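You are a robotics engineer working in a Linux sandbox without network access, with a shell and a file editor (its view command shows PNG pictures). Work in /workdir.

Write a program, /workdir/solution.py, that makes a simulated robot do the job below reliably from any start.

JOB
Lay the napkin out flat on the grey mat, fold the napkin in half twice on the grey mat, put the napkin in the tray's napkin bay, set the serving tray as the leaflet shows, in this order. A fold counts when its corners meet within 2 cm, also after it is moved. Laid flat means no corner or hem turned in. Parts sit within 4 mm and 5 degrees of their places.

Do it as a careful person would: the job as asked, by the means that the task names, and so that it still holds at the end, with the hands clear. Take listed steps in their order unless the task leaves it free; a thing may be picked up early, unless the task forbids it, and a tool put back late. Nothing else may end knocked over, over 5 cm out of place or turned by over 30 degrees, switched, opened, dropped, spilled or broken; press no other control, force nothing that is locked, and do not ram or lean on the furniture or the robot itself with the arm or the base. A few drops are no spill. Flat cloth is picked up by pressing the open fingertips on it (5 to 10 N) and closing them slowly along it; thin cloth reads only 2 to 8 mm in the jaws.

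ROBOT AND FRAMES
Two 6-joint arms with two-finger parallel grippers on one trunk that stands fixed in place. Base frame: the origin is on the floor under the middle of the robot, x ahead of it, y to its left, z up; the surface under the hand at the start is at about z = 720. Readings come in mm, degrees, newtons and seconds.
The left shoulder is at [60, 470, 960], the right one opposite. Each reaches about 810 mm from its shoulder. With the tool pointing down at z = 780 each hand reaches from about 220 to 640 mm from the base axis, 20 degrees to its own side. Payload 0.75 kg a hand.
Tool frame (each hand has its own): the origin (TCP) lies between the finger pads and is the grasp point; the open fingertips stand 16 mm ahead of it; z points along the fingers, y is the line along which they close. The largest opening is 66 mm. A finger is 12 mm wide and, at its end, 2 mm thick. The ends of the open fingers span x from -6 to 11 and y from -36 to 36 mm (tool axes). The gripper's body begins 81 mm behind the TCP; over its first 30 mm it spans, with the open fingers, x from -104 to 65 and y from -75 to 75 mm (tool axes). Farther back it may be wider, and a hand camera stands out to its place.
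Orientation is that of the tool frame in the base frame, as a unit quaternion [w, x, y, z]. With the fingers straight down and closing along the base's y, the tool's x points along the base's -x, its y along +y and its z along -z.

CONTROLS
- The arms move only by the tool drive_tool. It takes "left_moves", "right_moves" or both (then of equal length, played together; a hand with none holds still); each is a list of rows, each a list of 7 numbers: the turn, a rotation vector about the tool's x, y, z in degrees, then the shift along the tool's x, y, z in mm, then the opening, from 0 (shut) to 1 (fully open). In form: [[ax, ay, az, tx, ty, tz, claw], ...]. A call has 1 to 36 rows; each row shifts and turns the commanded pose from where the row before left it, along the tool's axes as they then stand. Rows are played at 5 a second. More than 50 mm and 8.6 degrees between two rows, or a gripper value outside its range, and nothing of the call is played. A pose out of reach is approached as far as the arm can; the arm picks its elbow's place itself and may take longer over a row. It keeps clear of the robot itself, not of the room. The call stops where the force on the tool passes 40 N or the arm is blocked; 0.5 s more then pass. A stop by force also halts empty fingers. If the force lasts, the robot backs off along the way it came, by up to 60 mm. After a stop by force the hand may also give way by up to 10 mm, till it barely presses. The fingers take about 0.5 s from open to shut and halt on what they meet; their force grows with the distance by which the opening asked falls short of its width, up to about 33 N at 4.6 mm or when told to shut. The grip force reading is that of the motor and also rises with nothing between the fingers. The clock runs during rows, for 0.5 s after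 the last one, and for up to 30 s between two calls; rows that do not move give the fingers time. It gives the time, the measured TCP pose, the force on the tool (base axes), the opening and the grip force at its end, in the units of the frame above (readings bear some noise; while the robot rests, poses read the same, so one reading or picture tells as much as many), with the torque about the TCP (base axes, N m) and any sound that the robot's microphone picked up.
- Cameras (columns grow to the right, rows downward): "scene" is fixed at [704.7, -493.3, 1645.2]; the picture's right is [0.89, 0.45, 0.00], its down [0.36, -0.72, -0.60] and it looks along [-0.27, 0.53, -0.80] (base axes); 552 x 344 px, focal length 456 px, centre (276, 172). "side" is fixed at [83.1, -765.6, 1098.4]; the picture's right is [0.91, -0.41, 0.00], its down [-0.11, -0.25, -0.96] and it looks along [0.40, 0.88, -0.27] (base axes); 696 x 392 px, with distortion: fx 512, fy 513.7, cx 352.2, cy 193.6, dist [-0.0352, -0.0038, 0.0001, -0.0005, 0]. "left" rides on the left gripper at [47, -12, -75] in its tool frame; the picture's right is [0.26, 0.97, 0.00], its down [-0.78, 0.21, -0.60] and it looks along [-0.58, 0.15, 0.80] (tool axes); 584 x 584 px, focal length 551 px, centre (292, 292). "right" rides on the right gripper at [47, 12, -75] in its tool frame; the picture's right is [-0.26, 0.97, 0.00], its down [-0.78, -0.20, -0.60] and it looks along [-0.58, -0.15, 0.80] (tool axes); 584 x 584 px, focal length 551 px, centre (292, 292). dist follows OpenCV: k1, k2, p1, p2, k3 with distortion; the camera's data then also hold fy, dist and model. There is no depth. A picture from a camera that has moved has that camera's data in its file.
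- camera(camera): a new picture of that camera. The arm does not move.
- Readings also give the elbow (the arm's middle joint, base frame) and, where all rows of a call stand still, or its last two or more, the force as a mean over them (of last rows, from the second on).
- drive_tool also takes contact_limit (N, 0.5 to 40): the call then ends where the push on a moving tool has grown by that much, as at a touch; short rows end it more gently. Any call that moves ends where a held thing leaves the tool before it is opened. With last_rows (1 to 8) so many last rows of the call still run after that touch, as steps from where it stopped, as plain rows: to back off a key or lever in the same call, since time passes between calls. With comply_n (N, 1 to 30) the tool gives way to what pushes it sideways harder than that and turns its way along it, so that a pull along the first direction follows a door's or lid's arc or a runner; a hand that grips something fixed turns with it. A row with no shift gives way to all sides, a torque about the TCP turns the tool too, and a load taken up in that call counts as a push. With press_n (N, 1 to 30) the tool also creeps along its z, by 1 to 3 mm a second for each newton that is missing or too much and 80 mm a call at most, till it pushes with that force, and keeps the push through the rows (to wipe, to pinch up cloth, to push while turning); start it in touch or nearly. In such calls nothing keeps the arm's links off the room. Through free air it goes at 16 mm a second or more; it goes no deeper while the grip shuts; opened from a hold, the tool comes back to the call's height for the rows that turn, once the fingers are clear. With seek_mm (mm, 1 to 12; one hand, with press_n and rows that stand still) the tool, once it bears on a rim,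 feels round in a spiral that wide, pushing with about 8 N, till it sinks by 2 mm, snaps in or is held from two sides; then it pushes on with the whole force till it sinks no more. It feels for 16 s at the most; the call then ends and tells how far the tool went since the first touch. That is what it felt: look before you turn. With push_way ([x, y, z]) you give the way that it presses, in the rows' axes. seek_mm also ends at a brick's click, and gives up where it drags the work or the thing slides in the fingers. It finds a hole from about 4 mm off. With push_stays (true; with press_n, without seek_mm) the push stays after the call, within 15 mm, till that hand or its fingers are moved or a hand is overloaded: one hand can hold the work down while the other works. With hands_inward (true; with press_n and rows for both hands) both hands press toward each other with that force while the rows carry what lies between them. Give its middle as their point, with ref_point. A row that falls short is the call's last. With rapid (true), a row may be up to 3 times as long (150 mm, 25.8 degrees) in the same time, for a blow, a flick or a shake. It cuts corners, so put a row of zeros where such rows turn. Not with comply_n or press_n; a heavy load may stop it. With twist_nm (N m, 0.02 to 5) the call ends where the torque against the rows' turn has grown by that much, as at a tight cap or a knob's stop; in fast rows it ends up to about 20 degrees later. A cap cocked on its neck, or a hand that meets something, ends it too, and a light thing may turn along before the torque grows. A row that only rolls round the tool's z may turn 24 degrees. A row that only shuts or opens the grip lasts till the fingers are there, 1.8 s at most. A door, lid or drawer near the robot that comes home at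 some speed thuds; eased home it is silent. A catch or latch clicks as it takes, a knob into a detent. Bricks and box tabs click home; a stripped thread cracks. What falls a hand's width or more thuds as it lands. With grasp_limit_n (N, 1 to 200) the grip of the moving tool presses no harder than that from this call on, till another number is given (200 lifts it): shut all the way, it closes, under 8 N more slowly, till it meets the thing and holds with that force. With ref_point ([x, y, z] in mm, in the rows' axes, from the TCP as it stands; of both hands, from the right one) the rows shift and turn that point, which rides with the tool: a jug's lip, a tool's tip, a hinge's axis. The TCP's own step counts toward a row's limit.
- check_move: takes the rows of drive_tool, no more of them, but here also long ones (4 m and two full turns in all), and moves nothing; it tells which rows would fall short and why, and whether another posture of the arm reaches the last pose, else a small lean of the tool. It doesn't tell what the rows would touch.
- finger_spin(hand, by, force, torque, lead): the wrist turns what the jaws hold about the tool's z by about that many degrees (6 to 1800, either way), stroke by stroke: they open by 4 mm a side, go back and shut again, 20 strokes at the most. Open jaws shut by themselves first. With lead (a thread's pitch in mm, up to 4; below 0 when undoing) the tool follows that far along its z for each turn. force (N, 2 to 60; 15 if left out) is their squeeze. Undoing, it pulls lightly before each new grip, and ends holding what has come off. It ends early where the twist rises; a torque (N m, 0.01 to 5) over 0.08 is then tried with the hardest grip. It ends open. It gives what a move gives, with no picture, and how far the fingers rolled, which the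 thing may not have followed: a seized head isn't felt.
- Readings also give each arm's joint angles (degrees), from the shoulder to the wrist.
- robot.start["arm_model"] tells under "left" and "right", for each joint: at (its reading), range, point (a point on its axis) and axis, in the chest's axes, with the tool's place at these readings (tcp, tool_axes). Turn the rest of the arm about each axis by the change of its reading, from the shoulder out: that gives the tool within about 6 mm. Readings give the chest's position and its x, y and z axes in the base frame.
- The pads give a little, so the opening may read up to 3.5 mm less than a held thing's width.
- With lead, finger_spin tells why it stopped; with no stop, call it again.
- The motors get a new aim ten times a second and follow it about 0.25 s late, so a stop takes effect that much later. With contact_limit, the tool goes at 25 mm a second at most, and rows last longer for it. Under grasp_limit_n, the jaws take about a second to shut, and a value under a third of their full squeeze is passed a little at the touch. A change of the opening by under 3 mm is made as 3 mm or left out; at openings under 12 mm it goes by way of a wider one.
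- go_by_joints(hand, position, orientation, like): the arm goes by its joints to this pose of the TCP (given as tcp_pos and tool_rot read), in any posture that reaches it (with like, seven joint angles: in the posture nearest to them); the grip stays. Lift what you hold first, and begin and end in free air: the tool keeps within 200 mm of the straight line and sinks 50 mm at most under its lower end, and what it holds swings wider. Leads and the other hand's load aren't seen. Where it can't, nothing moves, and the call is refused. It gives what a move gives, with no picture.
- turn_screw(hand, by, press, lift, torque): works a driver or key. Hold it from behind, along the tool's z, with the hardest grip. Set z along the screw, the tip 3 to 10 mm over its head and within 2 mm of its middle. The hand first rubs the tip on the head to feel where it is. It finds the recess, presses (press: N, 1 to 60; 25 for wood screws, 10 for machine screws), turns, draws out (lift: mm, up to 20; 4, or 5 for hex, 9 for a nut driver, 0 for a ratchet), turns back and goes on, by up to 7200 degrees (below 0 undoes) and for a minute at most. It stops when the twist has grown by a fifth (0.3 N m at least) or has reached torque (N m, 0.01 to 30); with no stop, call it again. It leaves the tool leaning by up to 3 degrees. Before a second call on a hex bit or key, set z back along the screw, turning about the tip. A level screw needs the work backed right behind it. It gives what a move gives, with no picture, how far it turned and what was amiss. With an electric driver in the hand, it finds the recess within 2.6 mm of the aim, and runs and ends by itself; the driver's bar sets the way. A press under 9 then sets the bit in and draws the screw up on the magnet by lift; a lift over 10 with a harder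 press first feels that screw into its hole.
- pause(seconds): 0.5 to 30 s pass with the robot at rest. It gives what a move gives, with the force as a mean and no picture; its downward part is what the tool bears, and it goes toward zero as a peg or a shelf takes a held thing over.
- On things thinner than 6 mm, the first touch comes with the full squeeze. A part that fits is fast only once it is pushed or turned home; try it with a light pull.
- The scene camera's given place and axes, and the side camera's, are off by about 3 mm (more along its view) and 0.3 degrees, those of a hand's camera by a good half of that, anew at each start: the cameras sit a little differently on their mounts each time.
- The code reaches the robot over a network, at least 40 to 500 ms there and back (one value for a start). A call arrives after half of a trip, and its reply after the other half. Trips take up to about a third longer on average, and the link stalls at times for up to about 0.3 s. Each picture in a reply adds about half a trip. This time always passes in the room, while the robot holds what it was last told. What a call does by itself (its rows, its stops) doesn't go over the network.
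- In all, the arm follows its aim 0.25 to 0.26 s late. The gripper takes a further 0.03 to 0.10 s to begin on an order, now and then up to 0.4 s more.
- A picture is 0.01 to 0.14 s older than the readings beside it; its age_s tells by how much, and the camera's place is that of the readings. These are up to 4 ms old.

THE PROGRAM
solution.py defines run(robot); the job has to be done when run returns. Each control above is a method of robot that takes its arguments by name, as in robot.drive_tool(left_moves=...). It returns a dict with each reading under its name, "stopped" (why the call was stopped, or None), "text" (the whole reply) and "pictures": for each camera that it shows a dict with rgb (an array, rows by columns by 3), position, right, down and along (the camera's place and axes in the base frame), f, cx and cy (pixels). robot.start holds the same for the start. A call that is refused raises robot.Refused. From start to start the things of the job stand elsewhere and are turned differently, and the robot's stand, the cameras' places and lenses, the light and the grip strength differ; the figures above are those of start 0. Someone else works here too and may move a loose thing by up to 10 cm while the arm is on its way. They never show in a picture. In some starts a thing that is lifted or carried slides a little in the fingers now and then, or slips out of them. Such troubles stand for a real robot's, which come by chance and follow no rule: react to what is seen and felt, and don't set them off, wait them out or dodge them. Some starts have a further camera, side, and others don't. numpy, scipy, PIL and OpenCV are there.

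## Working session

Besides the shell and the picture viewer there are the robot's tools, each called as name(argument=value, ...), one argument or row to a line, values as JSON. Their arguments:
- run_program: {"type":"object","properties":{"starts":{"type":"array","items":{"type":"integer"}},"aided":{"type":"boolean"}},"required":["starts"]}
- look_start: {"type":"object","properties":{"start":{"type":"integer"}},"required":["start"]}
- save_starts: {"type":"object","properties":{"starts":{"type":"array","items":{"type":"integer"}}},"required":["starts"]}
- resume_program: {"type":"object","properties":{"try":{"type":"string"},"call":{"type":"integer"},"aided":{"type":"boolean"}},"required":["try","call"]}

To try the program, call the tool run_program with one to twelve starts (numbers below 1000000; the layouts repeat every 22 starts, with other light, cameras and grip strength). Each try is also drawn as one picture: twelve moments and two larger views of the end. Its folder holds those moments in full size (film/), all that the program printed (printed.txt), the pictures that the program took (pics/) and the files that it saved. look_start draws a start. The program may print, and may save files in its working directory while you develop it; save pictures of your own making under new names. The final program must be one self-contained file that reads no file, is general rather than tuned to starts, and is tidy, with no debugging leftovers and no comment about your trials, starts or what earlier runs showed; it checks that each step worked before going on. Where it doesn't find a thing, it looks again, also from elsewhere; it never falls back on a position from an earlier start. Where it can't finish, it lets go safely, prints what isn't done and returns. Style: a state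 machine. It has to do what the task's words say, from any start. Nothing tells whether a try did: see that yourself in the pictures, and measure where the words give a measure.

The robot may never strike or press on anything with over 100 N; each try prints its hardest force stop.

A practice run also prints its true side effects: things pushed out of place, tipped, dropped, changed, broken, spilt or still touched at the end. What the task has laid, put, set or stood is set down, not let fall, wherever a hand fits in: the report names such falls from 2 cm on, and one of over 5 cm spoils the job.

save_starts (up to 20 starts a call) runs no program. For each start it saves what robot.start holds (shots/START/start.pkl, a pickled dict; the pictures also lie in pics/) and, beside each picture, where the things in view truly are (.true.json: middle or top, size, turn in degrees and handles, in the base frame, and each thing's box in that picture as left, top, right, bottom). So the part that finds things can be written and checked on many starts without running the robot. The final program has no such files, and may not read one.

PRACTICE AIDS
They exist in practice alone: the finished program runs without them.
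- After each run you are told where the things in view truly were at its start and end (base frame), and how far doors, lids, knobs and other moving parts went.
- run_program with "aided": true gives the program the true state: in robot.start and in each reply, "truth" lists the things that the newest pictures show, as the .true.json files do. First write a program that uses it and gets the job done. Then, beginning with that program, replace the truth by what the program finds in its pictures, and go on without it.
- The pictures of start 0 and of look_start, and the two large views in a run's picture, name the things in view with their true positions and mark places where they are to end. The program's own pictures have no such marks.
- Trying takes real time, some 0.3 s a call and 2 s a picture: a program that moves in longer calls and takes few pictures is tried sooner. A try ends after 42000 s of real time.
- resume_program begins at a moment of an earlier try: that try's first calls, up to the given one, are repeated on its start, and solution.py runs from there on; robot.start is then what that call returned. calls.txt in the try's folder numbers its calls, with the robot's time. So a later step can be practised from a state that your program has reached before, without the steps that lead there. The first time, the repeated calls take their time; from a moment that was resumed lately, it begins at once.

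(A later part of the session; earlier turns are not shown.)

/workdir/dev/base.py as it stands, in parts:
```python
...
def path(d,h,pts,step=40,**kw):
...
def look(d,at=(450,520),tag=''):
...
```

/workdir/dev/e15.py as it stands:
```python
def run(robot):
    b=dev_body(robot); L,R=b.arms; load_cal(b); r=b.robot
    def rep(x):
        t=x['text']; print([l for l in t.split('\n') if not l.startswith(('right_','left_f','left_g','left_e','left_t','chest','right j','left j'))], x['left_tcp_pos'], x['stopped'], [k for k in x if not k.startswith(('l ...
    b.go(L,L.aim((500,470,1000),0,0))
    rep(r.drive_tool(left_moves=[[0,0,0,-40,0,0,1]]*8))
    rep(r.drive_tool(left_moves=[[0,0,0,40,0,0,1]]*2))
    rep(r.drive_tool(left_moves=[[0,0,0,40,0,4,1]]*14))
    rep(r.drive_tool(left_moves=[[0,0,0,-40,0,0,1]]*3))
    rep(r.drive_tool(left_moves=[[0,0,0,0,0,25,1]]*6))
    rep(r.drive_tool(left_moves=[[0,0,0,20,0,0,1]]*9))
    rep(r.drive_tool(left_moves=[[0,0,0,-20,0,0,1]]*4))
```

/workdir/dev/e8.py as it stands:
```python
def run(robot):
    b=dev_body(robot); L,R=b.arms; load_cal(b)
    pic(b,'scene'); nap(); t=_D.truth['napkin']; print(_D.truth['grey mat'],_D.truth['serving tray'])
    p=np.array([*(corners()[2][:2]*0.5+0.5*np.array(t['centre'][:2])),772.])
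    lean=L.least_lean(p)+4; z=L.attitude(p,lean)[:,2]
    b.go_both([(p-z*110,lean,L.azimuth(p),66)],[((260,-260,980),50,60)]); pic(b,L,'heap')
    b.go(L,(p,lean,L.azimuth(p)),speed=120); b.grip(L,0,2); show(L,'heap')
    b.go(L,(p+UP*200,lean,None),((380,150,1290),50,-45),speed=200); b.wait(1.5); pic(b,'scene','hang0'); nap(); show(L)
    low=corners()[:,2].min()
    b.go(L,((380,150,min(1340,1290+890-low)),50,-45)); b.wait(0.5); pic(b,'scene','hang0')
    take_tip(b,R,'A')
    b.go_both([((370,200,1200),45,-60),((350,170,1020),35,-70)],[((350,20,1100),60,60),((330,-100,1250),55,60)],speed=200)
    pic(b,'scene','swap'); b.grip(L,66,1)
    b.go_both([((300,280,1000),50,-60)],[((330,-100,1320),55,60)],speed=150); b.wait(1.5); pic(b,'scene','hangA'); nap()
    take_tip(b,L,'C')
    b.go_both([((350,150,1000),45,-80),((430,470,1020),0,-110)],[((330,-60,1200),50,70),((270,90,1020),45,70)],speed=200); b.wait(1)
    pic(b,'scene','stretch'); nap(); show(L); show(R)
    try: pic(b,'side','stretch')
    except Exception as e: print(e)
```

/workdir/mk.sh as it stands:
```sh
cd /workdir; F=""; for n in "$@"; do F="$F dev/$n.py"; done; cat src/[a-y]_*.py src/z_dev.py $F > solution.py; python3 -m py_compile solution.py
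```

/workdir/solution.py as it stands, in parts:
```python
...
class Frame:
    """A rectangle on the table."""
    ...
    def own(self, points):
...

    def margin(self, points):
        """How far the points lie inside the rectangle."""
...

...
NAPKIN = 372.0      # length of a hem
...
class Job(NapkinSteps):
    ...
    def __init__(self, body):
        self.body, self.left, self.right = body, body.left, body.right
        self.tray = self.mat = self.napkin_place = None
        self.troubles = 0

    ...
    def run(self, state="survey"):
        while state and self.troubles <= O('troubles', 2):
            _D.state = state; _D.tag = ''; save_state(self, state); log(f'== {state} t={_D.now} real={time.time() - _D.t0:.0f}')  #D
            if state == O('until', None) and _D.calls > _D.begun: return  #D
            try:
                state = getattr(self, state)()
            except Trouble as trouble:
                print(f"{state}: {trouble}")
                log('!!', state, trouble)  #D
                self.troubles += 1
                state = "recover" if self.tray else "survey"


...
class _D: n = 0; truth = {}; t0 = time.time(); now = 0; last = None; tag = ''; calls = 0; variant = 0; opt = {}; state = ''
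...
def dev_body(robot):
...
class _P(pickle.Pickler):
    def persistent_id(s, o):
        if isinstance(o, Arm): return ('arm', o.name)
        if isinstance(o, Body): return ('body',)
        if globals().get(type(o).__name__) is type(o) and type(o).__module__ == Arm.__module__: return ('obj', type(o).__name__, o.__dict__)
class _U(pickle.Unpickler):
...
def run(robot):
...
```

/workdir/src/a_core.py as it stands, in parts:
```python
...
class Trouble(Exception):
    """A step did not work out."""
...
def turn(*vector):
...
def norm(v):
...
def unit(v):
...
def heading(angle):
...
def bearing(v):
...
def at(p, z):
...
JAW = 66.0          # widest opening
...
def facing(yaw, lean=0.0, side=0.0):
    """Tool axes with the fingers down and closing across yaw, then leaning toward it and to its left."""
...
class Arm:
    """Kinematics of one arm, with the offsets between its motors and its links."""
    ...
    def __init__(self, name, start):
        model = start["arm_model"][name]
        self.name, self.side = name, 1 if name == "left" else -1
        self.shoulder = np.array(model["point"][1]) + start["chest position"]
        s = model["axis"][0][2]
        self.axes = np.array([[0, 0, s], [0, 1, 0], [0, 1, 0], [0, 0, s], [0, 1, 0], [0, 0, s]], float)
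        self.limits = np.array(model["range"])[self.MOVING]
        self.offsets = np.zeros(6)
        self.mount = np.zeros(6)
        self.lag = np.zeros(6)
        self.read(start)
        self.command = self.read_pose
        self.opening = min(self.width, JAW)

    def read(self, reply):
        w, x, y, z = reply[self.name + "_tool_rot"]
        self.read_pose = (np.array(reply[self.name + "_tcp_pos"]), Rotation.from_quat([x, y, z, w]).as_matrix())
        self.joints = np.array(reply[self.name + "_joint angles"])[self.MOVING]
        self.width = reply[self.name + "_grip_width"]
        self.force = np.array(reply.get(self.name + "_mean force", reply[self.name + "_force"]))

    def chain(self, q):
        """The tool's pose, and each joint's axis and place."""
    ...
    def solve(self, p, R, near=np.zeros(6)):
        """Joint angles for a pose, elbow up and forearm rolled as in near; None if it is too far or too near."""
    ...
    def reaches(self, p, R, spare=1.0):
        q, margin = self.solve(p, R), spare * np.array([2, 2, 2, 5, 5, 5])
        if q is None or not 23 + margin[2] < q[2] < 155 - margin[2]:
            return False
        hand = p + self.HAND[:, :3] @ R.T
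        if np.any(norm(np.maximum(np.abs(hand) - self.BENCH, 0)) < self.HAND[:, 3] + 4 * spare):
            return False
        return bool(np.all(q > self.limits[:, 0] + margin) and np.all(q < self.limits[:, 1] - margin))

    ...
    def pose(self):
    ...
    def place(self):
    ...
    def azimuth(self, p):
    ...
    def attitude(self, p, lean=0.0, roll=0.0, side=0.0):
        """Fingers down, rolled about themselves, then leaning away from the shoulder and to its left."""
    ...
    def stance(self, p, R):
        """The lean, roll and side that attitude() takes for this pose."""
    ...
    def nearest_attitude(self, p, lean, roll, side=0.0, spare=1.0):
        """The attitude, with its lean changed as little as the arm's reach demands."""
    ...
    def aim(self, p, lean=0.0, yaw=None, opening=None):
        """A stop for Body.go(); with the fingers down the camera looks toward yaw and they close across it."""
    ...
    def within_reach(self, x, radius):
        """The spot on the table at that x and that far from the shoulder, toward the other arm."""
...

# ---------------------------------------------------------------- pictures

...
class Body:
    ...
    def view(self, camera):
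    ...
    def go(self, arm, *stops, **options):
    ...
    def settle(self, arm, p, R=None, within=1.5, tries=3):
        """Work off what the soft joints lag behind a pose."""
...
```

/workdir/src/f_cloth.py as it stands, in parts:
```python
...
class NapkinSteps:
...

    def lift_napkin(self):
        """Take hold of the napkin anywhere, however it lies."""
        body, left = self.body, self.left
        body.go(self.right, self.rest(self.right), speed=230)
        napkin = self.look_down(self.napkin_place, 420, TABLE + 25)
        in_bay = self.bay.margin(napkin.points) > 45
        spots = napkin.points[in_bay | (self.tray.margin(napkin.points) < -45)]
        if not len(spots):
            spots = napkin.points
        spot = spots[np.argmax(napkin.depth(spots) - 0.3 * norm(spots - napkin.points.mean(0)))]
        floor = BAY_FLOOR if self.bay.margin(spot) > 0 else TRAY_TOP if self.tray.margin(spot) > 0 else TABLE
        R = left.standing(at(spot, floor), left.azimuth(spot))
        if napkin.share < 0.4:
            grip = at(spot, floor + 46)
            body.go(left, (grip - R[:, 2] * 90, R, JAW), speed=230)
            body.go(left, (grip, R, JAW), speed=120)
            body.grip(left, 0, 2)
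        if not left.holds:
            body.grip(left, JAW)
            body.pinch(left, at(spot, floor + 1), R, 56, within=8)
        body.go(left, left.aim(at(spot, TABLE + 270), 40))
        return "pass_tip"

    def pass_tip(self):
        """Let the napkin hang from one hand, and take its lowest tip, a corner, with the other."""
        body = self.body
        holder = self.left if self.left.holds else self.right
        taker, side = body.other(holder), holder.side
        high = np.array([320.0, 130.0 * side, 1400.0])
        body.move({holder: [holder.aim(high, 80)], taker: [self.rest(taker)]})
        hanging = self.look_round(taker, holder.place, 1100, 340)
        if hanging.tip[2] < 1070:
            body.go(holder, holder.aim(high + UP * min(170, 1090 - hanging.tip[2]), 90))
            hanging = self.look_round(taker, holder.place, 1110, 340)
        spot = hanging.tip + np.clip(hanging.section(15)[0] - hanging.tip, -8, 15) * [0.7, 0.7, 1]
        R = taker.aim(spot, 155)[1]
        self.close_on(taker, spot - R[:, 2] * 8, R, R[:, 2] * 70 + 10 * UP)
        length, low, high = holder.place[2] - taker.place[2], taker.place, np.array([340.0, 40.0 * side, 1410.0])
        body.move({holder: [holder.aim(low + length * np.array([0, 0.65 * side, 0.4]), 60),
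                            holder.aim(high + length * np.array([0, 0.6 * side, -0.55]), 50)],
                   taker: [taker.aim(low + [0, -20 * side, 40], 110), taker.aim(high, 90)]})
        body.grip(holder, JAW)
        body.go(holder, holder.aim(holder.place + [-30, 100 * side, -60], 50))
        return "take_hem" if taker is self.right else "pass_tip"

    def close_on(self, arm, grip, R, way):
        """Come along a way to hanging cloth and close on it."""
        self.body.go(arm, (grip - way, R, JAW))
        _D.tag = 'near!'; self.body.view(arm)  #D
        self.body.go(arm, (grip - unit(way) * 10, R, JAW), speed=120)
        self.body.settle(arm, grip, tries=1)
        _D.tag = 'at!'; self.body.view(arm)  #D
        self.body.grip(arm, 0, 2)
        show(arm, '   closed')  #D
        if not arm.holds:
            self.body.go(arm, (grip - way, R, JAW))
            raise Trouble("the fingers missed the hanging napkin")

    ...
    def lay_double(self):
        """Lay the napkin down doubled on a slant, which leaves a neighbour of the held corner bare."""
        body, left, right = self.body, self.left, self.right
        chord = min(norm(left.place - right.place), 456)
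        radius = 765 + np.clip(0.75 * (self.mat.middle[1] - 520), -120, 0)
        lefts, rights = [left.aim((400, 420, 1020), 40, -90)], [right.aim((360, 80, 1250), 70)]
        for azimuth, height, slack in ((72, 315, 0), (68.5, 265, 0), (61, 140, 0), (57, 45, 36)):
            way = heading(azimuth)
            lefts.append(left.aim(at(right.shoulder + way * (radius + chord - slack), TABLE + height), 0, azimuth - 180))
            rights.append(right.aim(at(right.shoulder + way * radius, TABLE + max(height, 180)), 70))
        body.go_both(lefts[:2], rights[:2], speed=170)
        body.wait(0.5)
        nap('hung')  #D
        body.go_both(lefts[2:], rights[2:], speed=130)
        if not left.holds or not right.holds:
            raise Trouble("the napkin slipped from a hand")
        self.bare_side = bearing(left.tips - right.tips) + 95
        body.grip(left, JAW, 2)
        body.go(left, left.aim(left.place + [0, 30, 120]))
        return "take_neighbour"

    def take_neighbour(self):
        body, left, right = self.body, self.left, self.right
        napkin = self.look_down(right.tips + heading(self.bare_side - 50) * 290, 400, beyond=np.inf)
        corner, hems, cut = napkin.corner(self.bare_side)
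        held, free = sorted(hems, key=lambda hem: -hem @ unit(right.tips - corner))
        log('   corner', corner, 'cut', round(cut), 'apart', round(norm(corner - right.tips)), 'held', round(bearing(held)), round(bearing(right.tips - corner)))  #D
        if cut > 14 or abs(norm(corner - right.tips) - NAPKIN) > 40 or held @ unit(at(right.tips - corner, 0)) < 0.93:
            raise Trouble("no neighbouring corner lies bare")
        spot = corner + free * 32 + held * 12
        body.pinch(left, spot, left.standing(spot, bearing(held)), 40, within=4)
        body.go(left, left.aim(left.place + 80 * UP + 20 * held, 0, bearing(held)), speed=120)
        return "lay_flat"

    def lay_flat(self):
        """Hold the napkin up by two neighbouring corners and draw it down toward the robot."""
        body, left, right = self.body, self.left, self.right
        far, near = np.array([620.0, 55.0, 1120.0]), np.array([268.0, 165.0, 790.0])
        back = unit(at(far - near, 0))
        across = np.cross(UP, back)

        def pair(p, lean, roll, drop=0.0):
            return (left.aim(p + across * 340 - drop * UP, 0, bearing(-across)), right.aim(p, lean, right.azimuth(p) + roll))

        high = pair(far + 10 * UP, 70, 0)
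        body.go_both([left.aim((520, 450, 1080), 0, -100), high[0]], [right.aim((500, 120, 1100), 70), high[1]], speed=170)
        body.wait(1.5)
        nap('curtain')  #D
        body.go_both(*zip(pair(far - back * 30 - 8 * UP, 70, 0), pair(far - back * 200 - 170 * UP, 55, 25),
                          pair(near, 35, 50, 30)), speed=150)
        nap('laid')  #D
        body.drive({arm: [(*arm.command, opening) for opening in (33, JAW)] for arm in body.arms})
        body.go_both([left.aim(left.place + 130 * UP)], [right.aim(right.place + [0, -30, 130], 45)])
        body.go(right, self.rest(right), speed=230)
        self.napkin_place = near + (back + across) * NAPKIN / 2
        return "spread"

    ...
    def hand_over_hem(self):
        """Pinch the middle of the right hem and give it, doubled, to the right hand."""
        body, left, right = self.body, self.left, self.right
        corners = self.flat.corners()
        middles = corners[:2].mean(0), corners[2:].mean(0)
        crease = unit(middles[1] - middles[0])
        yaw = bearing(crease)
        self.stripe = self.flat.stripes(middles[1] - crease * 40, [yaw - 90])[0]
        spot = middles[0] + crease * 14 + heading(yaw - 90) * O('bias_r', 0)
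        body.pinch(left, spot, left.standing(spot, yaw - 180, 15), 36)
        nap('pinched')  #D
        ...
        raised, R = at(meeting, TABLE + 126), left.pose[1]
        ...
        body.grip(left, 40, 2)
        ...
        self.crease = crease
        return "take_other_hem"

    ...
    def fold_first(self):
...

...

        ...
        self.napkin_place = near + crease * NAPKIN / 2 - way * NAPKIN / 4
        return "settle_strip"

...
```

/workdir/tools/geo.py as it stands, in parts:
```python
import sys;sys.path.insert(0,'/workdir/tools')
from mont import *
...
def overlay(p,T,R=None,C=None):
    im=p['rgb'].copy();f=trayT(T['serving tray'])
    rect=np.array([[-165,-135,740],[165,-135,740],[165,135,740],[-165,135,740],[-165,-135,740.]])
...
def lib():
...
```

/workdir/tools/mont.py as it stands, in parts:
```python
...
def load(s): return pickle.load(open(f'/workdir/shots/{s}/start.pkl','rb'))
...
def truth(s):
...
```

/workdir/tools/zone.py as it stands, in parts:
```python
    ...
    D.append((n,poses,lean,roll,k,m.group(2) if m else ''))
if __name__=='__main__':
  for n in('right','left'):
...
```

```bash
cd /workdir; python3 - <<'E'
import re
p='src/a_core.py'; s=open(p).read()
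s=s.replace("""        return bool(np.all(q > self.limits[:, 0] + margin) and np.all(q < self.limits[:, 1] - margin))""",
"""        q = q - self.offsets
        return bool(np.all(q > self.limits[:, 0] + margin) and np.all(q < self.limits[:, 1] - margin))""")
open(p,'w').write(s)
p='src/f_cloth.py'; s=open(p).read()
s=s.replace("""        R = taker.aim(spot, 155)[1]
        self.close_on(taker, spot - R[:, 2] * 8, R, R[:, 2] * 70 + 10 * UP)
""","""        R = taker.aim(spot - 25 * UP, 155)[1]
        self.close_on(taker, spot - R[:, 2] * 6, R, R[:, 2] * 60 + 10 * UP)
""")
s=s.replace("""        self.body.go(arm, (grip - way, R, JAW))
        _D.tag = 'near!'; self.body.view(arm)  #D
        self.body.go(arm, (grip - unit(way) * 10, R, JAW), speed=120)
        self.body.settle(arm, grip, tries=1)
""","""        lean, roll, side = arm.stance(grip, R)
        before = (grip - way, R if arm.reaches(grip - way, R) else arm.nearest_attitude(grip - way, lean, roll, side), JAW)
        self.body.go(arm, before)
        _D.tag = 'near!'; self.body.view(arm)  #D
        self.body.go(arm, (grip - unit(way) * 6, R, JAW), speed=120)
        self.body.settle(arm, grip, within=3)
""")
s=s.replace("""            self.body.go(arm, (grip - way, R, JAW))
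            raise Trouble("the fingers missed""","""            self.body.go(arm, before)
            raise Trouble("the fingers missed""")
s=s.replace("""        if cut > 14 or abs(norm(corner - right.tips) - NAPKIN) > 40 or held @ unit(at(right.tips - corner, 0)) < 0.93:""",
"""        if cut > 16 or not 0.7 < norm(corner - right.tips) / NAPKIN < 1.1 or held @ unit(at(right.tips - corner, 0)) < 0.9:""")
open(p,'w').write(s)
E
cat > tools/dry.py <<'E'
"""dry.py [starts] : run the states on a kinematic dummy with ideal sight; prints troubles and rows out of reach"""
import sys,os,tempfile,runpy,json;sys.path.insert(0,'/workdir/tools')
from geo import *
d=tempfile.mkdtemp(suffix='_start0'); os.chdir(d)
G={'__name__':'sol'}; exec(compile(open('/workdir/solution.py').read(),'solution.py','exec'),G); S=types.SimpleNamespace(**G)
UP=S.UP
class Fake:
    class Refused(Exception): pass
    def __init__(s,no):
        s.start=dict(load(no)); s.st={k:v for k,v in s.start.items() if k not in('pictures','text','arm_model')}
        s.arms={n:S.Arm(n,s.start) for n in('left','right')}; s.pose={n:a.read_pose for n,a in s.arms.items()}; s.said=set(); s.near=1e9; s.track=[]
    def say(s,*a):
        if (S._D.state,a[0],a[1]) not in s.said: s.said.add((S._D.state,a[0],a[1])); print('   ',S._D.state,*a)
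    def rep(s): return dict(s.st,stopped=None,text='')
    def drive_tool(s,**kw):
        n_=len(kw.get('left_moves',kw.get('right_moves')))
        for k in range(n_):
          for n,a in s.arms.items():
            if n+'_moves' not in kw: continue
            r=kw[n+'_moves'][k]; P,R=s.pose[n]; q=np.array(s.st[n+'_joint angles'])[a.MOVING]
            if np.linalg.norm(r[:3])>8.6 or np.linalg.norm(r[3:6])>50: s.say('long row',n,r)
            P=P+R@r[3:6]; R=R@S.turn(r[:3]); s.st[n+'_grip_width']=max(r[6]*66,1.2)
            if not a.reaches(P,R,0): s.say('unreachable',n,P,a.solve(P,R))
            q2=a.solve(P,R,q)
            if q2 is not None:
                if abs(q2-q).max()>30: s.say('jump',n,q,q2)
                q=q2
            s.pose[n]=(P,R); x,y,z,w=Rot.from_matrix(R).as_quat()
            s.st.update({n+'_tcp_pos':P,n+'_tool_rot':[w,x,y,z],n+'_joint angles':np.insert(q,2,0)})
          B={n:s.balls(n) for n in s.arms}; g=(np.linalg.norm(B['left'][:,None,:3]-B['right'][None,:,:3],axis=-1)-B['left'][:,None,3]-B['right'][None,:,3]).min()
          if g<10: s.say('arms near','',round(g),s.pose['left'][0],s.pose['right'][0])
          for n in B:
              low=(B[n][2:,2]-B[n][2:,3]).min()
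              if low<742: s.say('body low',n,round(low),s.pose[n][0])
          s.track.append((S._D.state,B))
        s.st['time']+=0.5+0.2*n_
        return s.rep()
    def balls(s,n):
        a=s.arms[n]; P,R=s.pose[n]; q=np.array(s.st[n+'_joint angles'])[a.MOVING]; pl=a.chain(q)[3]
        H=np.array([[0,0,8,8],[0,0,-40,26],[-30,0,-96,44],[0,0,-96,38],[0,0,-150,35],[0,0,-200,35],[0,60,-96,20],[0,-60,-96,20],[55,-12*a.side,-85,28]],float)
        return np.array([[*(P+R@h[:3]),h[3]] for h in H]+[[*(pl[2]+(pl[3]-pl[2])*t),35] for t in np.linspace(0,1,7)])
    def pause(s,seconds): s.st['time']+=seconds; return s.rep()
    def camera(s,camera): return dict(pictures={camera:s.start['pictures']['left']},text='')
rng=np.random.default_rng(int(os.environ.get('SEED',0)))
def lying(frame):
    def mosaic(views,images,points):
        u=frame.own(points); m=frame.margin(points)>0
        return np.where(m,0.03+0.1*((np.sin(u[...,0]/S.CHECK*2*np.pi)>0)*1.0+(np.sin(u[...,1]/S.CHECK*2*np.pi)>0)),0).astype(np.float32)
    G['mosaic']=mosaic
class Hang:
    def __init__(s,views,grip):
        s.tip=grip+[*rng.uniform(-55,55,2),-(500 if S._D.state=='take_hem' else rng.uniform(220,400))]; s.sure=True; s.h=S.heading(rng.uniform(0,180))
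    def section(s,h): return s.tip+UP*h,s.h*h
G['Hanging']=Hang; G['save_state']=lambda *a:None; G['pickle']=types.SimpleNamespace(dump=lambda *a:None,load=pickle.load)
J=S.Job; look=J.look_down
def look_down(self,spot,*a,**k):
    st=S._D.state; N=S.NAPKIN; F=S.Frame; j=rng.uniform(-10,10,3)*[1,1,0]; y=rng.uniform(-4,4)
    if st=='lift_napkin': f=F(self.napkin_place,0,(160,160))
    elif st=='take_neighbour':
        c=S.at(self.right.tips,720)+S.heading(rng.uniform(95,120))*rng.uniform(250,310); w=S.bearing(self.right.tips-c); f=F(c+S.heading(w+45)*140,w,(198,198))
    elif st=='spread':
        self.n=getattr(self,'n',0)+1; f=F(self.napkin_place+j,-17+y if self.n==1 else y,(N,N))
    elif st=='take_other_hem': f=F(S.at(self.right.tips,720)+self.crease*(N/2-20),S.bearing(self.crease)-90,(N,N))
    elif st=='settle_strip':
        self.m=getattr(self,'m',0)+1; w=S.bearing(self.right.within_reach(570,762)-self.right.within_reach(300,705)); f=F(self.napkin_place+j,w if self.m==1 else y,(N/2,N))
    else: f=F(self.napkin_place+j,y,(N/2,N/2))
    lying(f); return look(self,spot,*a,**k)
J.look_down=look_down
if __name__=='__main__':
  for no in eval(sys.argv[1]):
    T=truth(no); r=Fake(no); S._D.opt={'troubles':0,**(json.loads(sys.argv[2]) if len(sys.argv)>2 else {})}; job=J(S.dev_body(r)); S._D.begun=0; print('start',no)
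    t=T['serving tray']; job.tray=S.Frame(t['centre'],t['yaw']+90,S.TRAY_SIZE); job.mat=S.Frame(T['grey mat'].get('top') or T['grey mat']['centre'],0,S.MAT_SIZE); job.napkin_place=job.tray.place(-30,0)
    job.run(S._D.opt.get('begin','lift_napkin')); print('    time',round(r.st['time']))
E
python3 -c "
import sys;sys.path.insert(0,'tools')
from mont import *
T=truth(3);print(T['grey mat']);print(T['serving tray'])"; sh mk.sh main; time python3 tools/dry.py "[0,3,10]"
```

```text
{'name': 'grey mat', 'top': [568.0, 320.0, 720.0], 'size': [560.0, 540.0], 'yaw': -90.0}
{'name': 'serving tray', 'centre': [489.0, -79.0, 730.0], 'size': [270.0, 330.0, 20.0], 'yaw': -96.0, 'tilt': 0, 'foot_top_z': [720.0, 740.0], 'box': [263, 157, 434, 243]}
start 0
lay_flat: the right hand cannot reach [268. 165. 790.]
    time 87
start 3
lay_flat: the right hand cannot reach [268. 165. 790.]
    time 96
start 10
lay_flat: the right hand cannot reach [268. 165. 790.]
    time 91
real	0m3.040s
user	0m3.448s
sys	0m0.092s
```

```bash
cd /workdir; grep -l -e '620' dev/*.py; grep -n -e '620' dev/*.py | cut -c1-250 | head; python3 - <<'E'
import sys;sys.path.insert(0,'tools')
from geo import *
S=lib();R=S.Arm('right',load(0))
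for p in ([268,165,790],[280,160,790],[280,150,800],[300,150,790],[290,170,810]):
    p=np.array(p,float); print(p,np.linalg.norm(p-R.shoulder), R.azimuth(p),[(l,r) for l in range(30,90,5) for r in (50,) if R.reaches(p,R.attitude(p,l,r))],[(l,r) for l in range(30,90,5) for r in (0,) if R.reaches(p,R.attitude(p,l,r))])
E
```

```text
dev/e17.py
dev/e18.py
dev/e30.py
dev/e38.py
dev/e42.py
dev/e9.py
dev/e17.py:8:    a=np.array([620,55,1120.]); e=np.array([258,155,800.]); u=unit(at(a-e,0)); w=np.array([-u[1],u[0],0]); span=348-(p-c[2])@e1*0.7
dev/e18.py:3:    a=np.array([620,55,1120.]); e=np.array([268,165,790.]); u=unit(at(a-e,0)); w=np.array([-u[1],u[0],0]); span=340
dev/e30.py:3:    S=[(*posed(L,np.array(p,float),yaw),None) for p,yaw in (((400,620,736),80),((470,700,734),60),((560,700,733),40),((630,660,733),20))]
dev/e38.py:10:    for p,yaw in (((330,420),0),((450,760),90),((600,740),45),((300,700),-90),((620,400),90)):
dev/e42.py:4:    watcher(b,(430,620,800))
dev/e9.py:3:    b.go_both([((400,620,1000),0,-110)],[((250,215,1000),55,72)],speed=150); b.wait(0.5)
dev/e9.py:4:    b.go_both([((400,620,975),0,-110),((655,470,742),12,-130)],[((250,215,975),55,72),((370,140,745),44,55)],speed=120); 
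[268. 165. 790.] 689.6687900724521 71.86865958184174 [] [(30, 0), (35, 0)]
[280. 160. 790.] 688.8047909241051 70.75613390984192 [] [(30, 0), (35, 0)]
[280. 150. 800.] 677.2355867790765 70.46916828786485 [] [(30, 0), (35, 0), (40, 0), (45, 0)]
[300. 150. 790.] 686.4022435860769 68.84496060415277 [(30, 50)] [(30, 0), (35, 0), (40, 0)]
[290. 170. 810.] 696.6032156112976 70.23852835375756 [(30, 50), (35, 50)] [(30, 0), (35, 0), (40, 0), (45, 0), (50, 0), (55, 0)]
```

```bash
cd /workdir; cat dev/e18.py; grep -n "def go_both" -A12 old/src_v1/a_core.py | head -40; grep -n "def aim" -A14 old/src_v1/a_core.py
```

```text
def run(robot):
    b=dev_body(robot); L,R=b.arms; load_cal(b); pic(b,'scene'); nap()
    a=np.array([620,55,1120.]); e=np.array([268,165,790.]); u=unit(at(a-e,0)); w=np.array([-u[1],u[0],0]); span=340
    def both(pr,zl=None,leanR=70,rollR=0):
        return L.aim(at(pr+w*span,zl or pr[2]),0,bearing(-w)),R.aim(pr,leanR,R.azimuth(pr)+rollR)
    S=[both(a-u*30-UP*8),both(a-u*200-UP*170,None,55,25),both(e,760,35,50)]
    b.go_both([s[0] for s in S],[s[1] for s in S],speed=150); show(L); show(R); pic(b,'scene','laid'); nap('laid')
    b.drive({a:[(*a.command,w) for w in (33,66)] for a in b.arms})
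    b.go_both([L.aim(L.place+UP*130,0,None)],[R.aim(R.place+[0,-30,130],45)])
    b.go(R,R.aim((260,-250,1050),50))
    overhead(b,(470,290),'flat',h=520); c=corners()
    p=c[3]*0.6+c[2]*0.4+unit(c[0]-c[3])*35
    if not L.standing(at(p,720),-100): p=np.array([520,430,0])
    slide(b,L,p,np.array([490,735,0]),-100,-90); overhead(b,(470,550),'slid',h=520); pic(b,'scene')
413:    def go_both(self, left_stops, right_stops, **options):
414-        return self.move({self.left: left_stops, self.right: right_stops}, **options)
415-
416-    def grip(self, arm, opening, rows=1, **options):
417-        return self.drive({arm: [(*arm.command, w) for w in np.linspace(arm.opening, opening, rows + 1)[1:]]},
418-                          **options)
419-
420-    def shift(self, arm, by, rows=1, **options):
421-        """Move the command by a true shift, leaving the joints' lag as it is."""
422-        p, R = arm.command
423-        by = arm.error(arm.joints)[1].T @ np.asarray(by, float)
424-        return self.drive({arm: [(p + by * (k + 1) / rows, R, arm.opening) for k in range(rows)]}, **options)
425-
219:    def aim(self, p, lean=0.0, yaw=None, opening=None):
220-        """A stop for Body.go(); with the fingers down the camera looks toward yaw and they close across it."""
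221-        p = np.asarray(p, float)
222-        roll = 0.0 if yaw is None else np.clip(wrap(yaw - self.azimuth(p)), -ROLL, ROLL)
223-        return p, self.nearest_attitude(p, lean, roll), opening
224-
225-    def standing(self, spot, yaw, rise=50.0):
226-        """The most upright pose with both fingertips on a spot, closing across yaw; None if there is none."""
227-        for tilt in sorted(range(-34, 39, 2), key=abs):
228-            R = turn(0, 0, yaw) @ turn(0, -tilt, 0) @ FINGERS_DOWN
229-            p = spot - R[:, 2] * TIP
230-            if self.reaches(p, R, 1.5) and self.reaches(p + rise * UP, R, 1.5):
231-                return p, R
232-        return None
233-
--
361:        def aims_at(arm, times):
362-            for t in times:
363-                q, opening = curves[arm](t)
364-                p, R = arm.chain(q - arm.offsets)[:2]
365-                yield p + gaps[arm][0] * (1 - t), turn(gaps[arm][1] * (1 - t)) @ R, opening
366-
367-        fine = np.linspace(0, 1, 61)
368-        effort = np.zeros(len(fine) - 1)
369-        for arm, curve in curves.items():
370-            poses = list(aims_at(arm, fine))
371-            effort = np.maximum(effort, np.abs(np.diff([curve(t)[0] for t in fine], axis=0)).max(1) / 14)
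372-            effort = np.maximum(effort, [max(norm(b[0] - a[0]) / min(speed / 5, self.ROW_MM),
373-                                             norm(turn_vector(a[1].T @ b[1])) / self.ROW_DEGREES)
374-                                         for a, b in zip(poses, poses[1:])])
375-        done = np.concatenate([[0], np.cumsum(effort + 1e-6)])
```

```bash
cd /workdir; sed -i 's/np.array(\[268.0, 165.0, 790.0\])/np.array([285.0, 162.0, 800.0])/; s/pair(near, 35, 50, 30)/pair(near, 35, 45, 40)/' src/f_cloth.py; sh mk.sh main; time python3 tools/dry.py "range(22)" 2>&1 | cut -c1-200
```

```text
start 0
fold_first: the right hand cannot reach [300. 193. 775.]
    time 174
start 1
fold_first: the right hand cannot reach [300. 193. 775.]
    time 170
start 2
fold_first: the right hand cannot reach [300. 193. 775.]
    time 170
start 3
fold_first: the right hand cannot reach [300. 193. 775.]
    time 180
start 4
fold_first: the right hand cannot reach [300. 193. 775.]
    time 179
start 5
fold_first: the right hand cannot reach [300. 193. 775.]
    time 177
start 6
fold_first: the right hand cannot reach [300. 193. 775.]
    time 167
start 7
fold_first: the right hand cannot reach [300. 193. 775.]
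    time 176
start 8
fold_first: the right hand cannot reach [300. 193. 775.]
    time 182
start 9
fold_first: the right hand cannot reach [300. 193. 775.]
    time 180
start 10
fold_first: the right hand cannot reach [300. 193. 775.]
    time 184
start 11
fold_first: the right hand cannot reach [300. 193. 775.]
    time 175
start 12
fold_first: the right hand cannot reach [300. 193. 775.]
    time 183
start 13
fold_first: the right hand cannot reach [300. 193. 775.]
    time 181
start 14
fold_first: the right hand cannot reach [300. 193. 775.]
    time 181
start 15
fold_first: the right hand cannot reach [300. 193. 775.]
    time 171
start 16
fold_first: the right hand cannot reach [300. 193. 775.]
    time 179
start 17
fold_first: the right hand cannot reach [300. 193. 775.]
    time 171
start 18
fold_first: the right hand cannot reach [300. 193. 775.]
    time 174
start 19
fold_first: the right hand cannot reach [300. 193. 775.]
    time 173
start 20
fold_first: the right hand cannot reach [300. 193. 775.]
    time 170
start 21
fold_first: the right hand cannot reach [300. 193. 775.]
    time 176
real	0m36.903s
user	0m44.777s
sys	0m0.548s
```

```bash
cd /workdir; for f in 37 39 40 41 42; do echo "# e$f"; cat dev/e$f.py; done; python3 - <<'E'
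import sys;sys.path.insert(0,'tools')
from geo import *
S=lib();R=S.Arm('right',load(0))
for x in (300,320,340):
  for z in (765,775,790):
    for r in (690,705,720):
        p=S.at(R.within_reach(x,r),z); print(x,z,r,round(R.azimuth(p)),[l for l in range(30,90,3) if R.reaches(p,S.facing(R.azimuth(p),l))],[l for l in range(30,90,3) if R.reaches(p,S.facing(R.azimuth(p)-8,l))])
E
```

```text
# e37
def run(robot):
    b=dev_body(robot); L,R=b.arms; load_cal(b); v=variant(); pic(b,'scene'); c=corners().astype(float)
    u=np.array([1.,0,0]); w=np.cross(UP,u); p=at(L.tips,721); yaw=90
    def st(s,z,pt): return (*posed(L,at(p-u*s,720+z),yaw,-w,pt),None)
    W=[[[(0,100,0),(-30,215,0),(-90,215,0)],[(-50,170,10),(40,150,20)],[(150,125,25)],[(230,70,25),(290,14,10)]],
       [[(0,100,0),(-50,170,0),(-90,180,0)],[(-50,150,20),(40,130,30)],[(150,100,35)],[(230,60,30),(290,14,10)]]][v]
    for tag,way in zip('abcd',W):
        b.go(L,*[st(*k) for k in way],speed=80); pic(b,R,tag+'!')
    b.grip(L,24,2); b.go(L,(L.place+UP*20-u*15,None,None),(L.place+UP*90-u*15,None,66),speed=120); pic(b,R,'e!')
    overhead(b,(400,560),'end',h=400,back=30)
# e39
def run(robot):
    b=dev_body(robot); L,R=b.arms; load_cal(b); v=variant(); sync(b,[L]); pic(b,'scene'); c=corners().astype(float)
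    k0=(c[0]+c[1])/2; k1=(c[2]+c[3])/2; u=unit(at(k1-k0,0)); w=np.cross(UP,u); M=(k0+k1)/2
    ins,f=[(93,6),(93,15),(55,9)][v]
    p=at(M+w*ins,721); yaw=bearing(w); A=turn(0,0,yaw)@FINGERS_DOWN
    s=b.touch(L,p,A,66); b.bear(L,[(s,A,66)]*2,f)
    for o in (55,44,33,22,11,0):
        b.bear(L,[(s,A,x) for x in np.linspace(L.opening,o,5)[1:]],f); pic(b,R,f'w{o}'); d=corners()-c
        print(o,L.width,'u',(d@u).round(),'w',(d@w).round(),'tips',(L.tips-p).round(1),L.force,flush=True)
# e40
def run(robot):
    b=dev_body(robot); L,R=b.arms; load_cal(b); v=variant(); yaw=90; A=turn(0,0,yaw)@FINGERS_DOWN
    if L.width>10:
        s=L.tips; b.bear(L,[(s+UP*1,A,L.width),(s+UP*3,A,L.width-3),(s+UP*3,A,8),(s+UP*3,A,0),(s+UP*3,A,0)],-6); show(L,'eased')
    pic(b,'scene'); nap()
    u=np.array([1.,0,0]); w=np.cross(UP,u); p=at(L.tips,721)
    def st(s,z,pt): return (*posed(L,at(p-u*s,720+z),yaw,-w,pt),None)
    W=[[(0,100,0),(-30,215,0),(-90,215,0)],[(-50,170,10),(40,145,20)],[(150,120,25)],[(230,70,25),(290,14,10)]]
    for tag,way in zip('abcd',W):
        b.go(L,*[st(*k) for k in way],speed=90); pic(b,R,tag+'!')
    b.grip(L,24,2); b.go(L,(L.place+UP*20-u*15,None,None),(L.place+UP*90-u*15,None,66),speed=120); pic(b,R,'e!')
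    overhead(b,(400,560),'end',h=400,back=30)
# e41
def run(robot):
    b=dev_body(robot); L,R=b.arms; load_cal(b); sync(b,b.arms); pic(b,'scene'); nap(); c=corners().astype(float)
    m=c.mean(0); e=unit(at(c[1]-c[0]+c[2]-c[3],0)); print(m,bearing(e))
    watcher(b,(480,560,740)); pic(b,R,'s!'); overhead(b,(470,560),'flat',h=520,back=30)
# e42
def run(robot):
    b=dev_body(robot); L,R=b.arms; load_cal(b); v=variant(); pic(b,'scene'); c=flat_corners()
    p=at(c.mean(0),721); f=unit(at(c[2]+c[3]-c[0]-c[1],0)); yaw=bearing(f)-90; A=turn(0,0,yaw)@FINGERS_DOWN; ax=np.cross(UP,f)
    watcher(b,(430,620,800))
    pinch5(b,L,p,A,66,5); pic(b,R,'p!')
    def st(s,z,pt): return (*posed(L,at(p+f*s,720+z),yaw,ax,pt),None)
    W=[[[(0,50,0),(10,100,5)],[(130,100,20)],[(210,100,25)],[(260,60,25),(300,14,10)]],
       [[(0,100,0),(-50,195,0)],[(40,160,20)],[(150,125,25)],[(220,70,25),(275,14,10)]]][v]
    for tag,way in zip('abcd',W):
        b.go(L,*[st(*k) for k in way],speed=90); pic(b,R,tag+'!')
    b.grip(L,24,2); b.go(L,(L.place+UP*20+f*15,None,None),(L.place+UP*120,None,66),speed=120); pic(b,R,'e!')
    overhead(b,(460,680),'end',h=460,back=30)
300 765 690 70 [] []
300 765 705 70 [] []
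300 765 720 71 [] []
300 775 690 70 [30] []
300 775 705 70 [] []
300 775 720 71 [] []
300 790 690 70 [30, 33, 36, 39, 42] [30, 33, 36, 39]
300 790 705 70 [36, 39, 42] [36, 39]
300 790 720 71 [42] []
320 765 690 68 [30, 33, 36, 39, 42, 45, 48, 51] [33, 36, 39]
320 765 705 68 [39, 42, 45, 48, 51] [39, 42]
320 765 720 69 [45, 48, 51, 54] []
320 775 690 68 [30, 33, 36, 39, 42, 45, 48, 51] [30, 33, 36, 39, 42]
320 775 705 68 [36, 39, 42, 45, 48, 51] [36, 39, 42]
320 775 720 69 [45, 48, 51, 54] []
320 790 690 68 [30, 33, 36, 39, 42, 45, 48, 51, 54] [30, 33, 36, 39, 42, 45, 48]
320 790 705 68 [36, 39, 42, 45, 48, 51, 54] [36, 39, 42, 45, 48]
320 790 720 69 [42, 45, 48, 51, 54] [42, 45, 48]
340 765 690 66 [30, 33, 36, 39, 42, 45, 48, 51, 54, 57, 60, 63, 66, 69, 72, 75, 78, 81, 84] [33, 36, 39, 42, 45, 48, 51, 54, 57, 60, 63, 66, 69, 72, 75, 78, 81]
340 765 705 67 [39, 42, 45, 48, 51, 54, 57, 60, 63, 66, 69, 72, 75, 78] [39, 42, 45, 48, 51, 54, 57, 60, 63, 66, 69, 72, 75, 78]
340 765 720 67 [45, 48, 51, 54, 57, 60, 63, 66, 69, 72] [48, 51, 54, 57, 60, 63, 66, 69, 72]
340 775 690 66 [30, 33, 36, 39, 42, 45, 48, 51, 54, 57, 60, 63, 66, 69, 72, 75, 78, 81, 84, 87] [30, 33, 36, 39, 42, 45, 48, 51, 54, 57, 60, 63, 66, 69, 72, 75, 78, 81, 84]
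340 775 705 67 [36, 39, 42, 45, 48, 51, 54, 57, 60, 63, 66, 69, 72, 75, 78, 81] [36, 39, 42, 45, 48, 51, 54, 57, 60, 63, 66, 69, 72, 75, 78, 81]
340 775 720 67 [45, 48, 51, 54, 57, 60, 63, 66, 69, 72, 75] [45, 48, 51, 54, 57, 60, 63, 66, 69, 72, 75]
340 790 690 66 [30, 33, 36, 39, 42, 45, 48, 51, 54, 57, 60, 63, 66, 69, 72, 75, 78, 81, 84, 87] [30, 33, 36, 39, 42, 45, 48, 51, 54, 57, 60, 63, 66, 69, 72, 75, 78, 81, 84, 87]
340 790 705 67 [36, 39, 42, 45, 48, 51, 54, 57, 60, 63, 66, 69, 72, 75, 78, 81, 84, 87] [36, 39, 42, 45, 48, 51, 54, 57, 60, 63, 66, 69, 72, 75, 78, 81, 84, 87]
340 790 720 67 [42, 45, 48, 51, 54, 57, 60, 63, 66, 69, 72, 75, 78, 81] [42, 45, 48, 51, 54, 57, 60, 63, 66, 69, 72, 75, 78, 81]
```

```bash
cd /workdir; grep -l r_edge dev/e*.py; cat $(grep -l r_edge dev/e*.py | tail -1); ls -l --time-style=+%H:%M $(grep -l r_edge dev/e*.py)
```

```text
dev/e27.py
dev/e29.py
dev/e31.py
def run(robot):
    b=dev_body(robot); L,R=b.arms; load_cal(b); v=variant(); pic(b,'scene'); c=corners().astype(float)
    k0=(c[0]+c[1])/2; k1=(c[2]+c[3])/2; u=unit(at(k1-k0,0)); w=np.cross(UP,u); M=(k0+k1)/2
    if v==0:
        p=k0+w*90+u*16; q=k1+w*98-u*16; yaw=near_yaw(L,p,bearing(u))
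        pinch3(b,L,p,L.standing(at(p,720),yaw)[1])
        S=[(*posed(L,at(p+(q-p)*s,720+z),yaw,-w,pt),None) for s,z,pt in ((0.06,50,0),(0.2,100,0),(0.5,120,10),(0.8,80,20),(0.95,40,30),(1,16,30))]
        b.go(L,*S[:3],speed=110); pic(b,'scene','a'); b.go(L,*S[3:],speed=110); pic(b,'scene','b'); let_go(b,L,30)
    if v==1:
        p=M+w*85; yaw=bearing(-w)
        pinch3(b,L,p,L.standing(at(p,720),yaw)[1])
        b.go(L,(L.place+UP*215,L.pose[1],None),speed=110); pic(b,'scene','a')
        b.go(L,(L.place+u*40-UP*60,L.pose[1],None),(L.place+u*190-UP*200,L.pose[1],None),speed=110); pic(b,'scene','b'); let_go(b,L,30)
    if v==2:
        p=M+w*20; yaw=bearing(-w)
        pinch3(b,L,p,turn(0,0,yaw)@turn(0,-15,0)@FINGERS_DOWN); pic(b,'scene'); c=corners(); print('sides',norm(c[:,:2]-tips(L)[:2]))
        H=at(r_edge(b,350,750),846); A=turn(0,0,-90)@turn(0,-35,0)@FINGERS_DOWN; g=H-UP*22; gp,gR=right_at(b,g,90,lean=72); z=gR[:,2]; print('H',H)
        A0=L.pose[1]; o=A0[:,2]*TIP; B=turn(0,0,-90)@turn(0,-15,0)@FINGERS_DOWN
        way=[(at(p,745)-o,A0,None),(at(H+[0,170,0],760)-o,B,None),(at(H,762)-o,B,None)]
        b.go_both(way+[(H-A[:,2]*TIP,A,None)],[(g-z*150,gR,66),(g-z*130,gR,66),(g-z*110,gR,66),(g-z*90,gR,66)],speed=110)
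        b.settle(L,H-A[:,2]*TIP,tries=1); g=tips(L)-UP*20; pic(b,'scene','a')
        b.go(R,(g-z*8,gR,66),speed=100); b.settle(R,g-z*3,tries=1); pic(b,R,'b'); b.grip(R,0,2); show(R,'taken')
        b.grip(L,40,2); b.go(L,(L.place+UP*60+[0,40,0],None,66))
    overhead(b,(450,560) if v<2 else (380,350),'end',h=480,back=30)
-rw-r--r-- 1 agent agent 1987 00:24 dev/e27.py
-rw-r--r-- 1 agent agent 1379 01:06 dev/e29.py
-rw-r--r-- 1 agent agent 1860 01:18 dev/e31.py
```

```bash
cd /workdir; for f in 32 33 34; do echo "# e$f"; cat dev/e$f.py; done
```

```text
# e32
def run(robot):
    b=dev_body(robot); L,R=b.arms; load_cal(b); v=variant(); pic(b,'scene'); c=corners().astype(float); watcher(b,(450,520,730))
    k0=(c[0]+c[1])/2; k1=(c[2]+c[3])/2; u=unit(at(k1-k0,0)); w=np.cross(UP,u); M=(k0+k1)/2
    ins,yaw,op,f=[(10,bearing(u),44,8),(22,bearing(u),36,8),(20,bearing(-w),66,10)][v]
    pinch4(b,L,M+w*ins,turn(0,0,yaw)@FINGERS_DOWN,op,f); pic(b,R,'a!'); print('sides',norm(corners()[:,:2]-tips(L)[:2]))
    b.go(L,(L.place+UP*20-w*40,L.pose[1],None),(L.place+UP*100-w*100,L.pose[1],None),speed=100); pic(b,R,'b!'); print('sides',norm(corners()-tips(L)),L.width); nap()
# e33
def run(robot):
    b=dev_body(robot); L,R=b.arms; load_cal(b); v=variant()
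    for k,(f,op) in enumerate([[(14,36),(10,66),(10,50),(8,66),(10,36),(14,50),(6,66)],[(20,44),(14,66),(8,50),(14,40),(8,36),(10,66),(20,30)]][v]):
        pic(b,'scene'); c=corners().astype(float)
        k0=(c[0]+c[1])/2; k1=(c[2]+c[3])/2; u=unit(at(k1-k0,0)); w=np.cross(UP,u); M=(k0+k1)/2
        A=turn(0,0,bearing(-w))@FINGERS_DOWN; print('---',f,op,end=' ')
        pinch4(b,L,M+w*22+u*(k%3-1)*7,A,op,f); pic(b,'scene'); d=corners()-c; print('    moved u',(d@u).round(),'w',(d@w).round())
        b.grip(L,op,8,press_n=f,push_way=[0,0,1.]); b.go(L,(L.place+UP*40,None,None)); pic(b,'scene'); d=corners()-c; print('    back u',(d@u).round(),'w',(d@w).round())
    overhead(b,(450,560),'end',h=480,back=30)
# e34
def run(robot):
    b=dev_body(robot); L,R=b.arms; load_cal(b); np.set_printoptions(precision=2)
    A=turn(0,0,-90)@FINGERS_DOWN
    for x in (330,450,590):
      for ratio in (0.3,0.6,1.0):
        spot=np.array([x,400,720.]); tip=spot+UP*TIP
        b.go(L,(tip+UP*40,A,66),(tip+UP*12,A,66),speed=150); b.settle(L,tip+UP*7,A,tries=2,within=1.0)
        q0=L.solve(tip,A); _,_,ax,pl=L.chain(q0); tq=np.cross(tip-pl,-UP); tq=(tq*ax).sum(1)
        print('x',x,'ratio',ratio,'arm',tq,'start',tips(L)-spot)
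        def cmd(f,w): 
            dq=tq*np.array([1,1,1/ratio,0,0,0])*f/390*0.15; return (*L.chain(q0+dq-L.offsets)[:2],w),dq
        for f,ws in ((5,[66]*3),(10,[66]*3),(10,np.linspace(58,0,8))):
            b.drive({L:[cmd(f,w)[0] for w in ws]+[cmd(f,ws[-1])[0]]*2})
            print('   f',f,'dq',cmd(f,0)[1][1:3],'moved',(L.joints+L.offsets-q0)[1:5],'off',tips(L)-spot,'tilt',round(np.degrees(np.arcsin(L.pose[1][2,1])),2),'F',L.force)
```

```bash
cd /workdir; for f in 27 29; do echo "# e$f"; cat dev/e$f.py; done; ls -d runs/0[5-9]* | tr '\n' ' '
```

```text
# e27
def run(robot):
    b=dev_body(robot); L,R=b.arms; load_cal(b); pic(b,'scene'); c=corners()
    m=(c[0]+c[1])/2; d=unit(at((c[2]+c[3])/2-m,0)); yaw=bearing(-d)
    A=turn(0,0,yaw)@turn(0,-20,0)@FINGERS_DOWN
    pinch(b,L,m+d*14,yaw,opening=44,R=A)
    H=at(r_edge(b,420,765),905); A=turn(0,0,-90)@turn(0,-20,0)@FINGERS_DOWN
    g=H-UP*24; gp,gR=right_at(b,g,90,lean=85); z=gR[:,2]
    b.go_both([(L.place+UP*70-d*30,L.pose[1],None),(H-A[:,2]*TIP,A,None)],[(g-z*130,gR,66),(g-z*90,gR,66)],speed=130)
    b.settle(L,H-A[:,2]*TIP,tries=1); tip=L.place+L.pose[1][:,2]*TIP; print('L tips',tip); g=tip-UP*22
    pic(b,R,'near!'); pic(b,'scene','lifted'); nap('lifted')
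    b.go(R,(g-z*8,gR,66),speed=100); b.settle(R,g-z*3,tries=1); pic(b,R,'at!'); b.grip(R,0,2); show(R,'taken')
    b.grip(L,40,2); b.go(L,(L.place+UP*60+[0,40,0],None,66)); overhead(b,(430,520),'tent',h=480); c=corners()
    m=(c[2]+c[3])/2; e=unit(at(c[3]-c[2],0)); d=np.cross(UP,e); d*=np.sign(d[1]); print('hem',norm(c[3]-c[2]),m)
    pinch(b,L,m-d*14,bearing(d),opening=44)
    span=372-14-14-6
    def both(x,rad,zr,zl,roll,pitch):
        pr=at(r_edge(b,x,rad),zr); dz=zr+30-zl; pl=at(pr+[0,np.sqrt(span**2-dz**2),0],zl)
        return (*posed(L,pl,90,np.array([0,-1.,0]),pitch),None),(*right_at(b,pr,90,roll,75),None)
    S=[both(520,765,930,945,0,0)]; b.go_both([s[0] for s in S],[s[1] for s in S],speed=130); b.wait(1); pic(b,'scene','hang'); nap('hang')
    S=[both(490,765,890,905,-10,5),both(410,755,850,815,-45,25),both(330,745,815,738,-80,35)]
    b.go_both([s[0] for s in S],[s[1] for s in S],speed=130); pic(b,'scene','laid'); nap('laid'); show(L); show(R); print(R.pose[1].round(2))
    b.grip(R,30,2); b.go(R,(R.place-R.pose[1][:,2]*70+UP*20,None,None),speed=120); pic(b,'scene','dropped'); nap('dropped')
    b.go(L,(L.place+[0,150,3],L.pose[1],None),speed=100); b.grip(L,24,2); b.go(L,(L.place+[-25,0,20],None,None),(L.place+[-25,0,90],None,66),speed=120)
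    overhead(b,(420,560),'strip',h=520,back=30)
# e29
def run(robot):
    b=dev_body(robot); L,R=b.arms; load_cal(b); v=variant(); pic(b,'scene'); c=corners()
    m=(c[2]+c[3])/2; e=unit(at(c[3]-c[2],0)); d=np.cross(UP,e); d*=np.sign(d[1]); m=m+d*22
    pinch3(b,L,m-d*16,turn(0,0,bearing(d))@FINGERS_DOWN); pic(b,'scene'); c=corners(); print('sides',norm(c[2:,:2]-tips(L)[:2]))
    span=372-16-14-6
    def both(x,rad,zr,zl,roll,pitch):
        pr=at(r_edge(b,x,rad),zr); dz=zr+25-zl; pl=at(pr+[0,np.sqrt(span**2-dz**2),0],zl)
        return (*posed(L,pl,90,np.array([0,-1.,0]),pitch),None),(*right_at(b,pr,90,roll,72),None)
    S=[both(490,750,850,850,0,0),both(530,760,925,945,0,0)]; b.go_both([s[0] for s in S],[s[1] for s in S],speed=130); b.wait(1); pic(b,'scene','hang'); nap('hang'); print(L.joints,R.joints)
    k=(0,1)[v]
    S=[both(505,760,890,905,-10*k,5*k),both(425,750,845,815,-45*k,25*k),both(340,735,805,738,-70*k,35*k)]
    b.go_both([s[0] for s in S],[s[1] for s in S],speed=130); pic(b,'scene','laid'); nap('laid'); show(L); show(R); print(L.joints,R.joints)
    b.grip(R,30,2); b.go(R,(R.place-R.pose[1][:,2]*70+UP*30,R.pose[1],None),R.aim((300,-50,950),60),speed=150); pic(b,'scene','dropped'); nap('dropped')
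    b.go(L,(L.place+[60,170,3],L.pose[1],None),speed=100); b.grip(L,24,2); b.go(L,(L.place+[-25,0,20],None,None),(L.place+[-25,0,90],None,66),speed=120)
    overhead(b,(450,560),'strip',h=520,back=30)
runs/050_start10 runs/051_start10 runs/052_start10 runs/053_start10 runs/054_start10 runs/055_start10 runs/056_start10 runs/057_start10 runs/058_start10 runs/059_start10 runs/060_start10 runs/061_start10 runs/062_start10 runs/063_start10 runs/064_start10 runs/065_start10 runs/066_start10 runs/067_start10 runs/068_start10 runs/069_start10 runs/070_start10 runs/071_start10 runs/072_start10 runs/073_start10 runs/074_start10 runs/075_start10 runs/076_start10 runs/077_start10 runs/078_start10 runs/079_start10 runs/080_start10 runs/081_start10 runs/082_start10 runs/083_start10 runs/084_start10 runs/085_start10 runs/086_start10 runs/087_start10 runs/088_start10 runs/089_start10 runs/090_start10 runs/091_start10 runs/092_start10 runs/093_start10 runs/094_start10 runs/095_start10 runs/096_start10 runs/097_start10 runs/098_start10 runs/099_start10 
```

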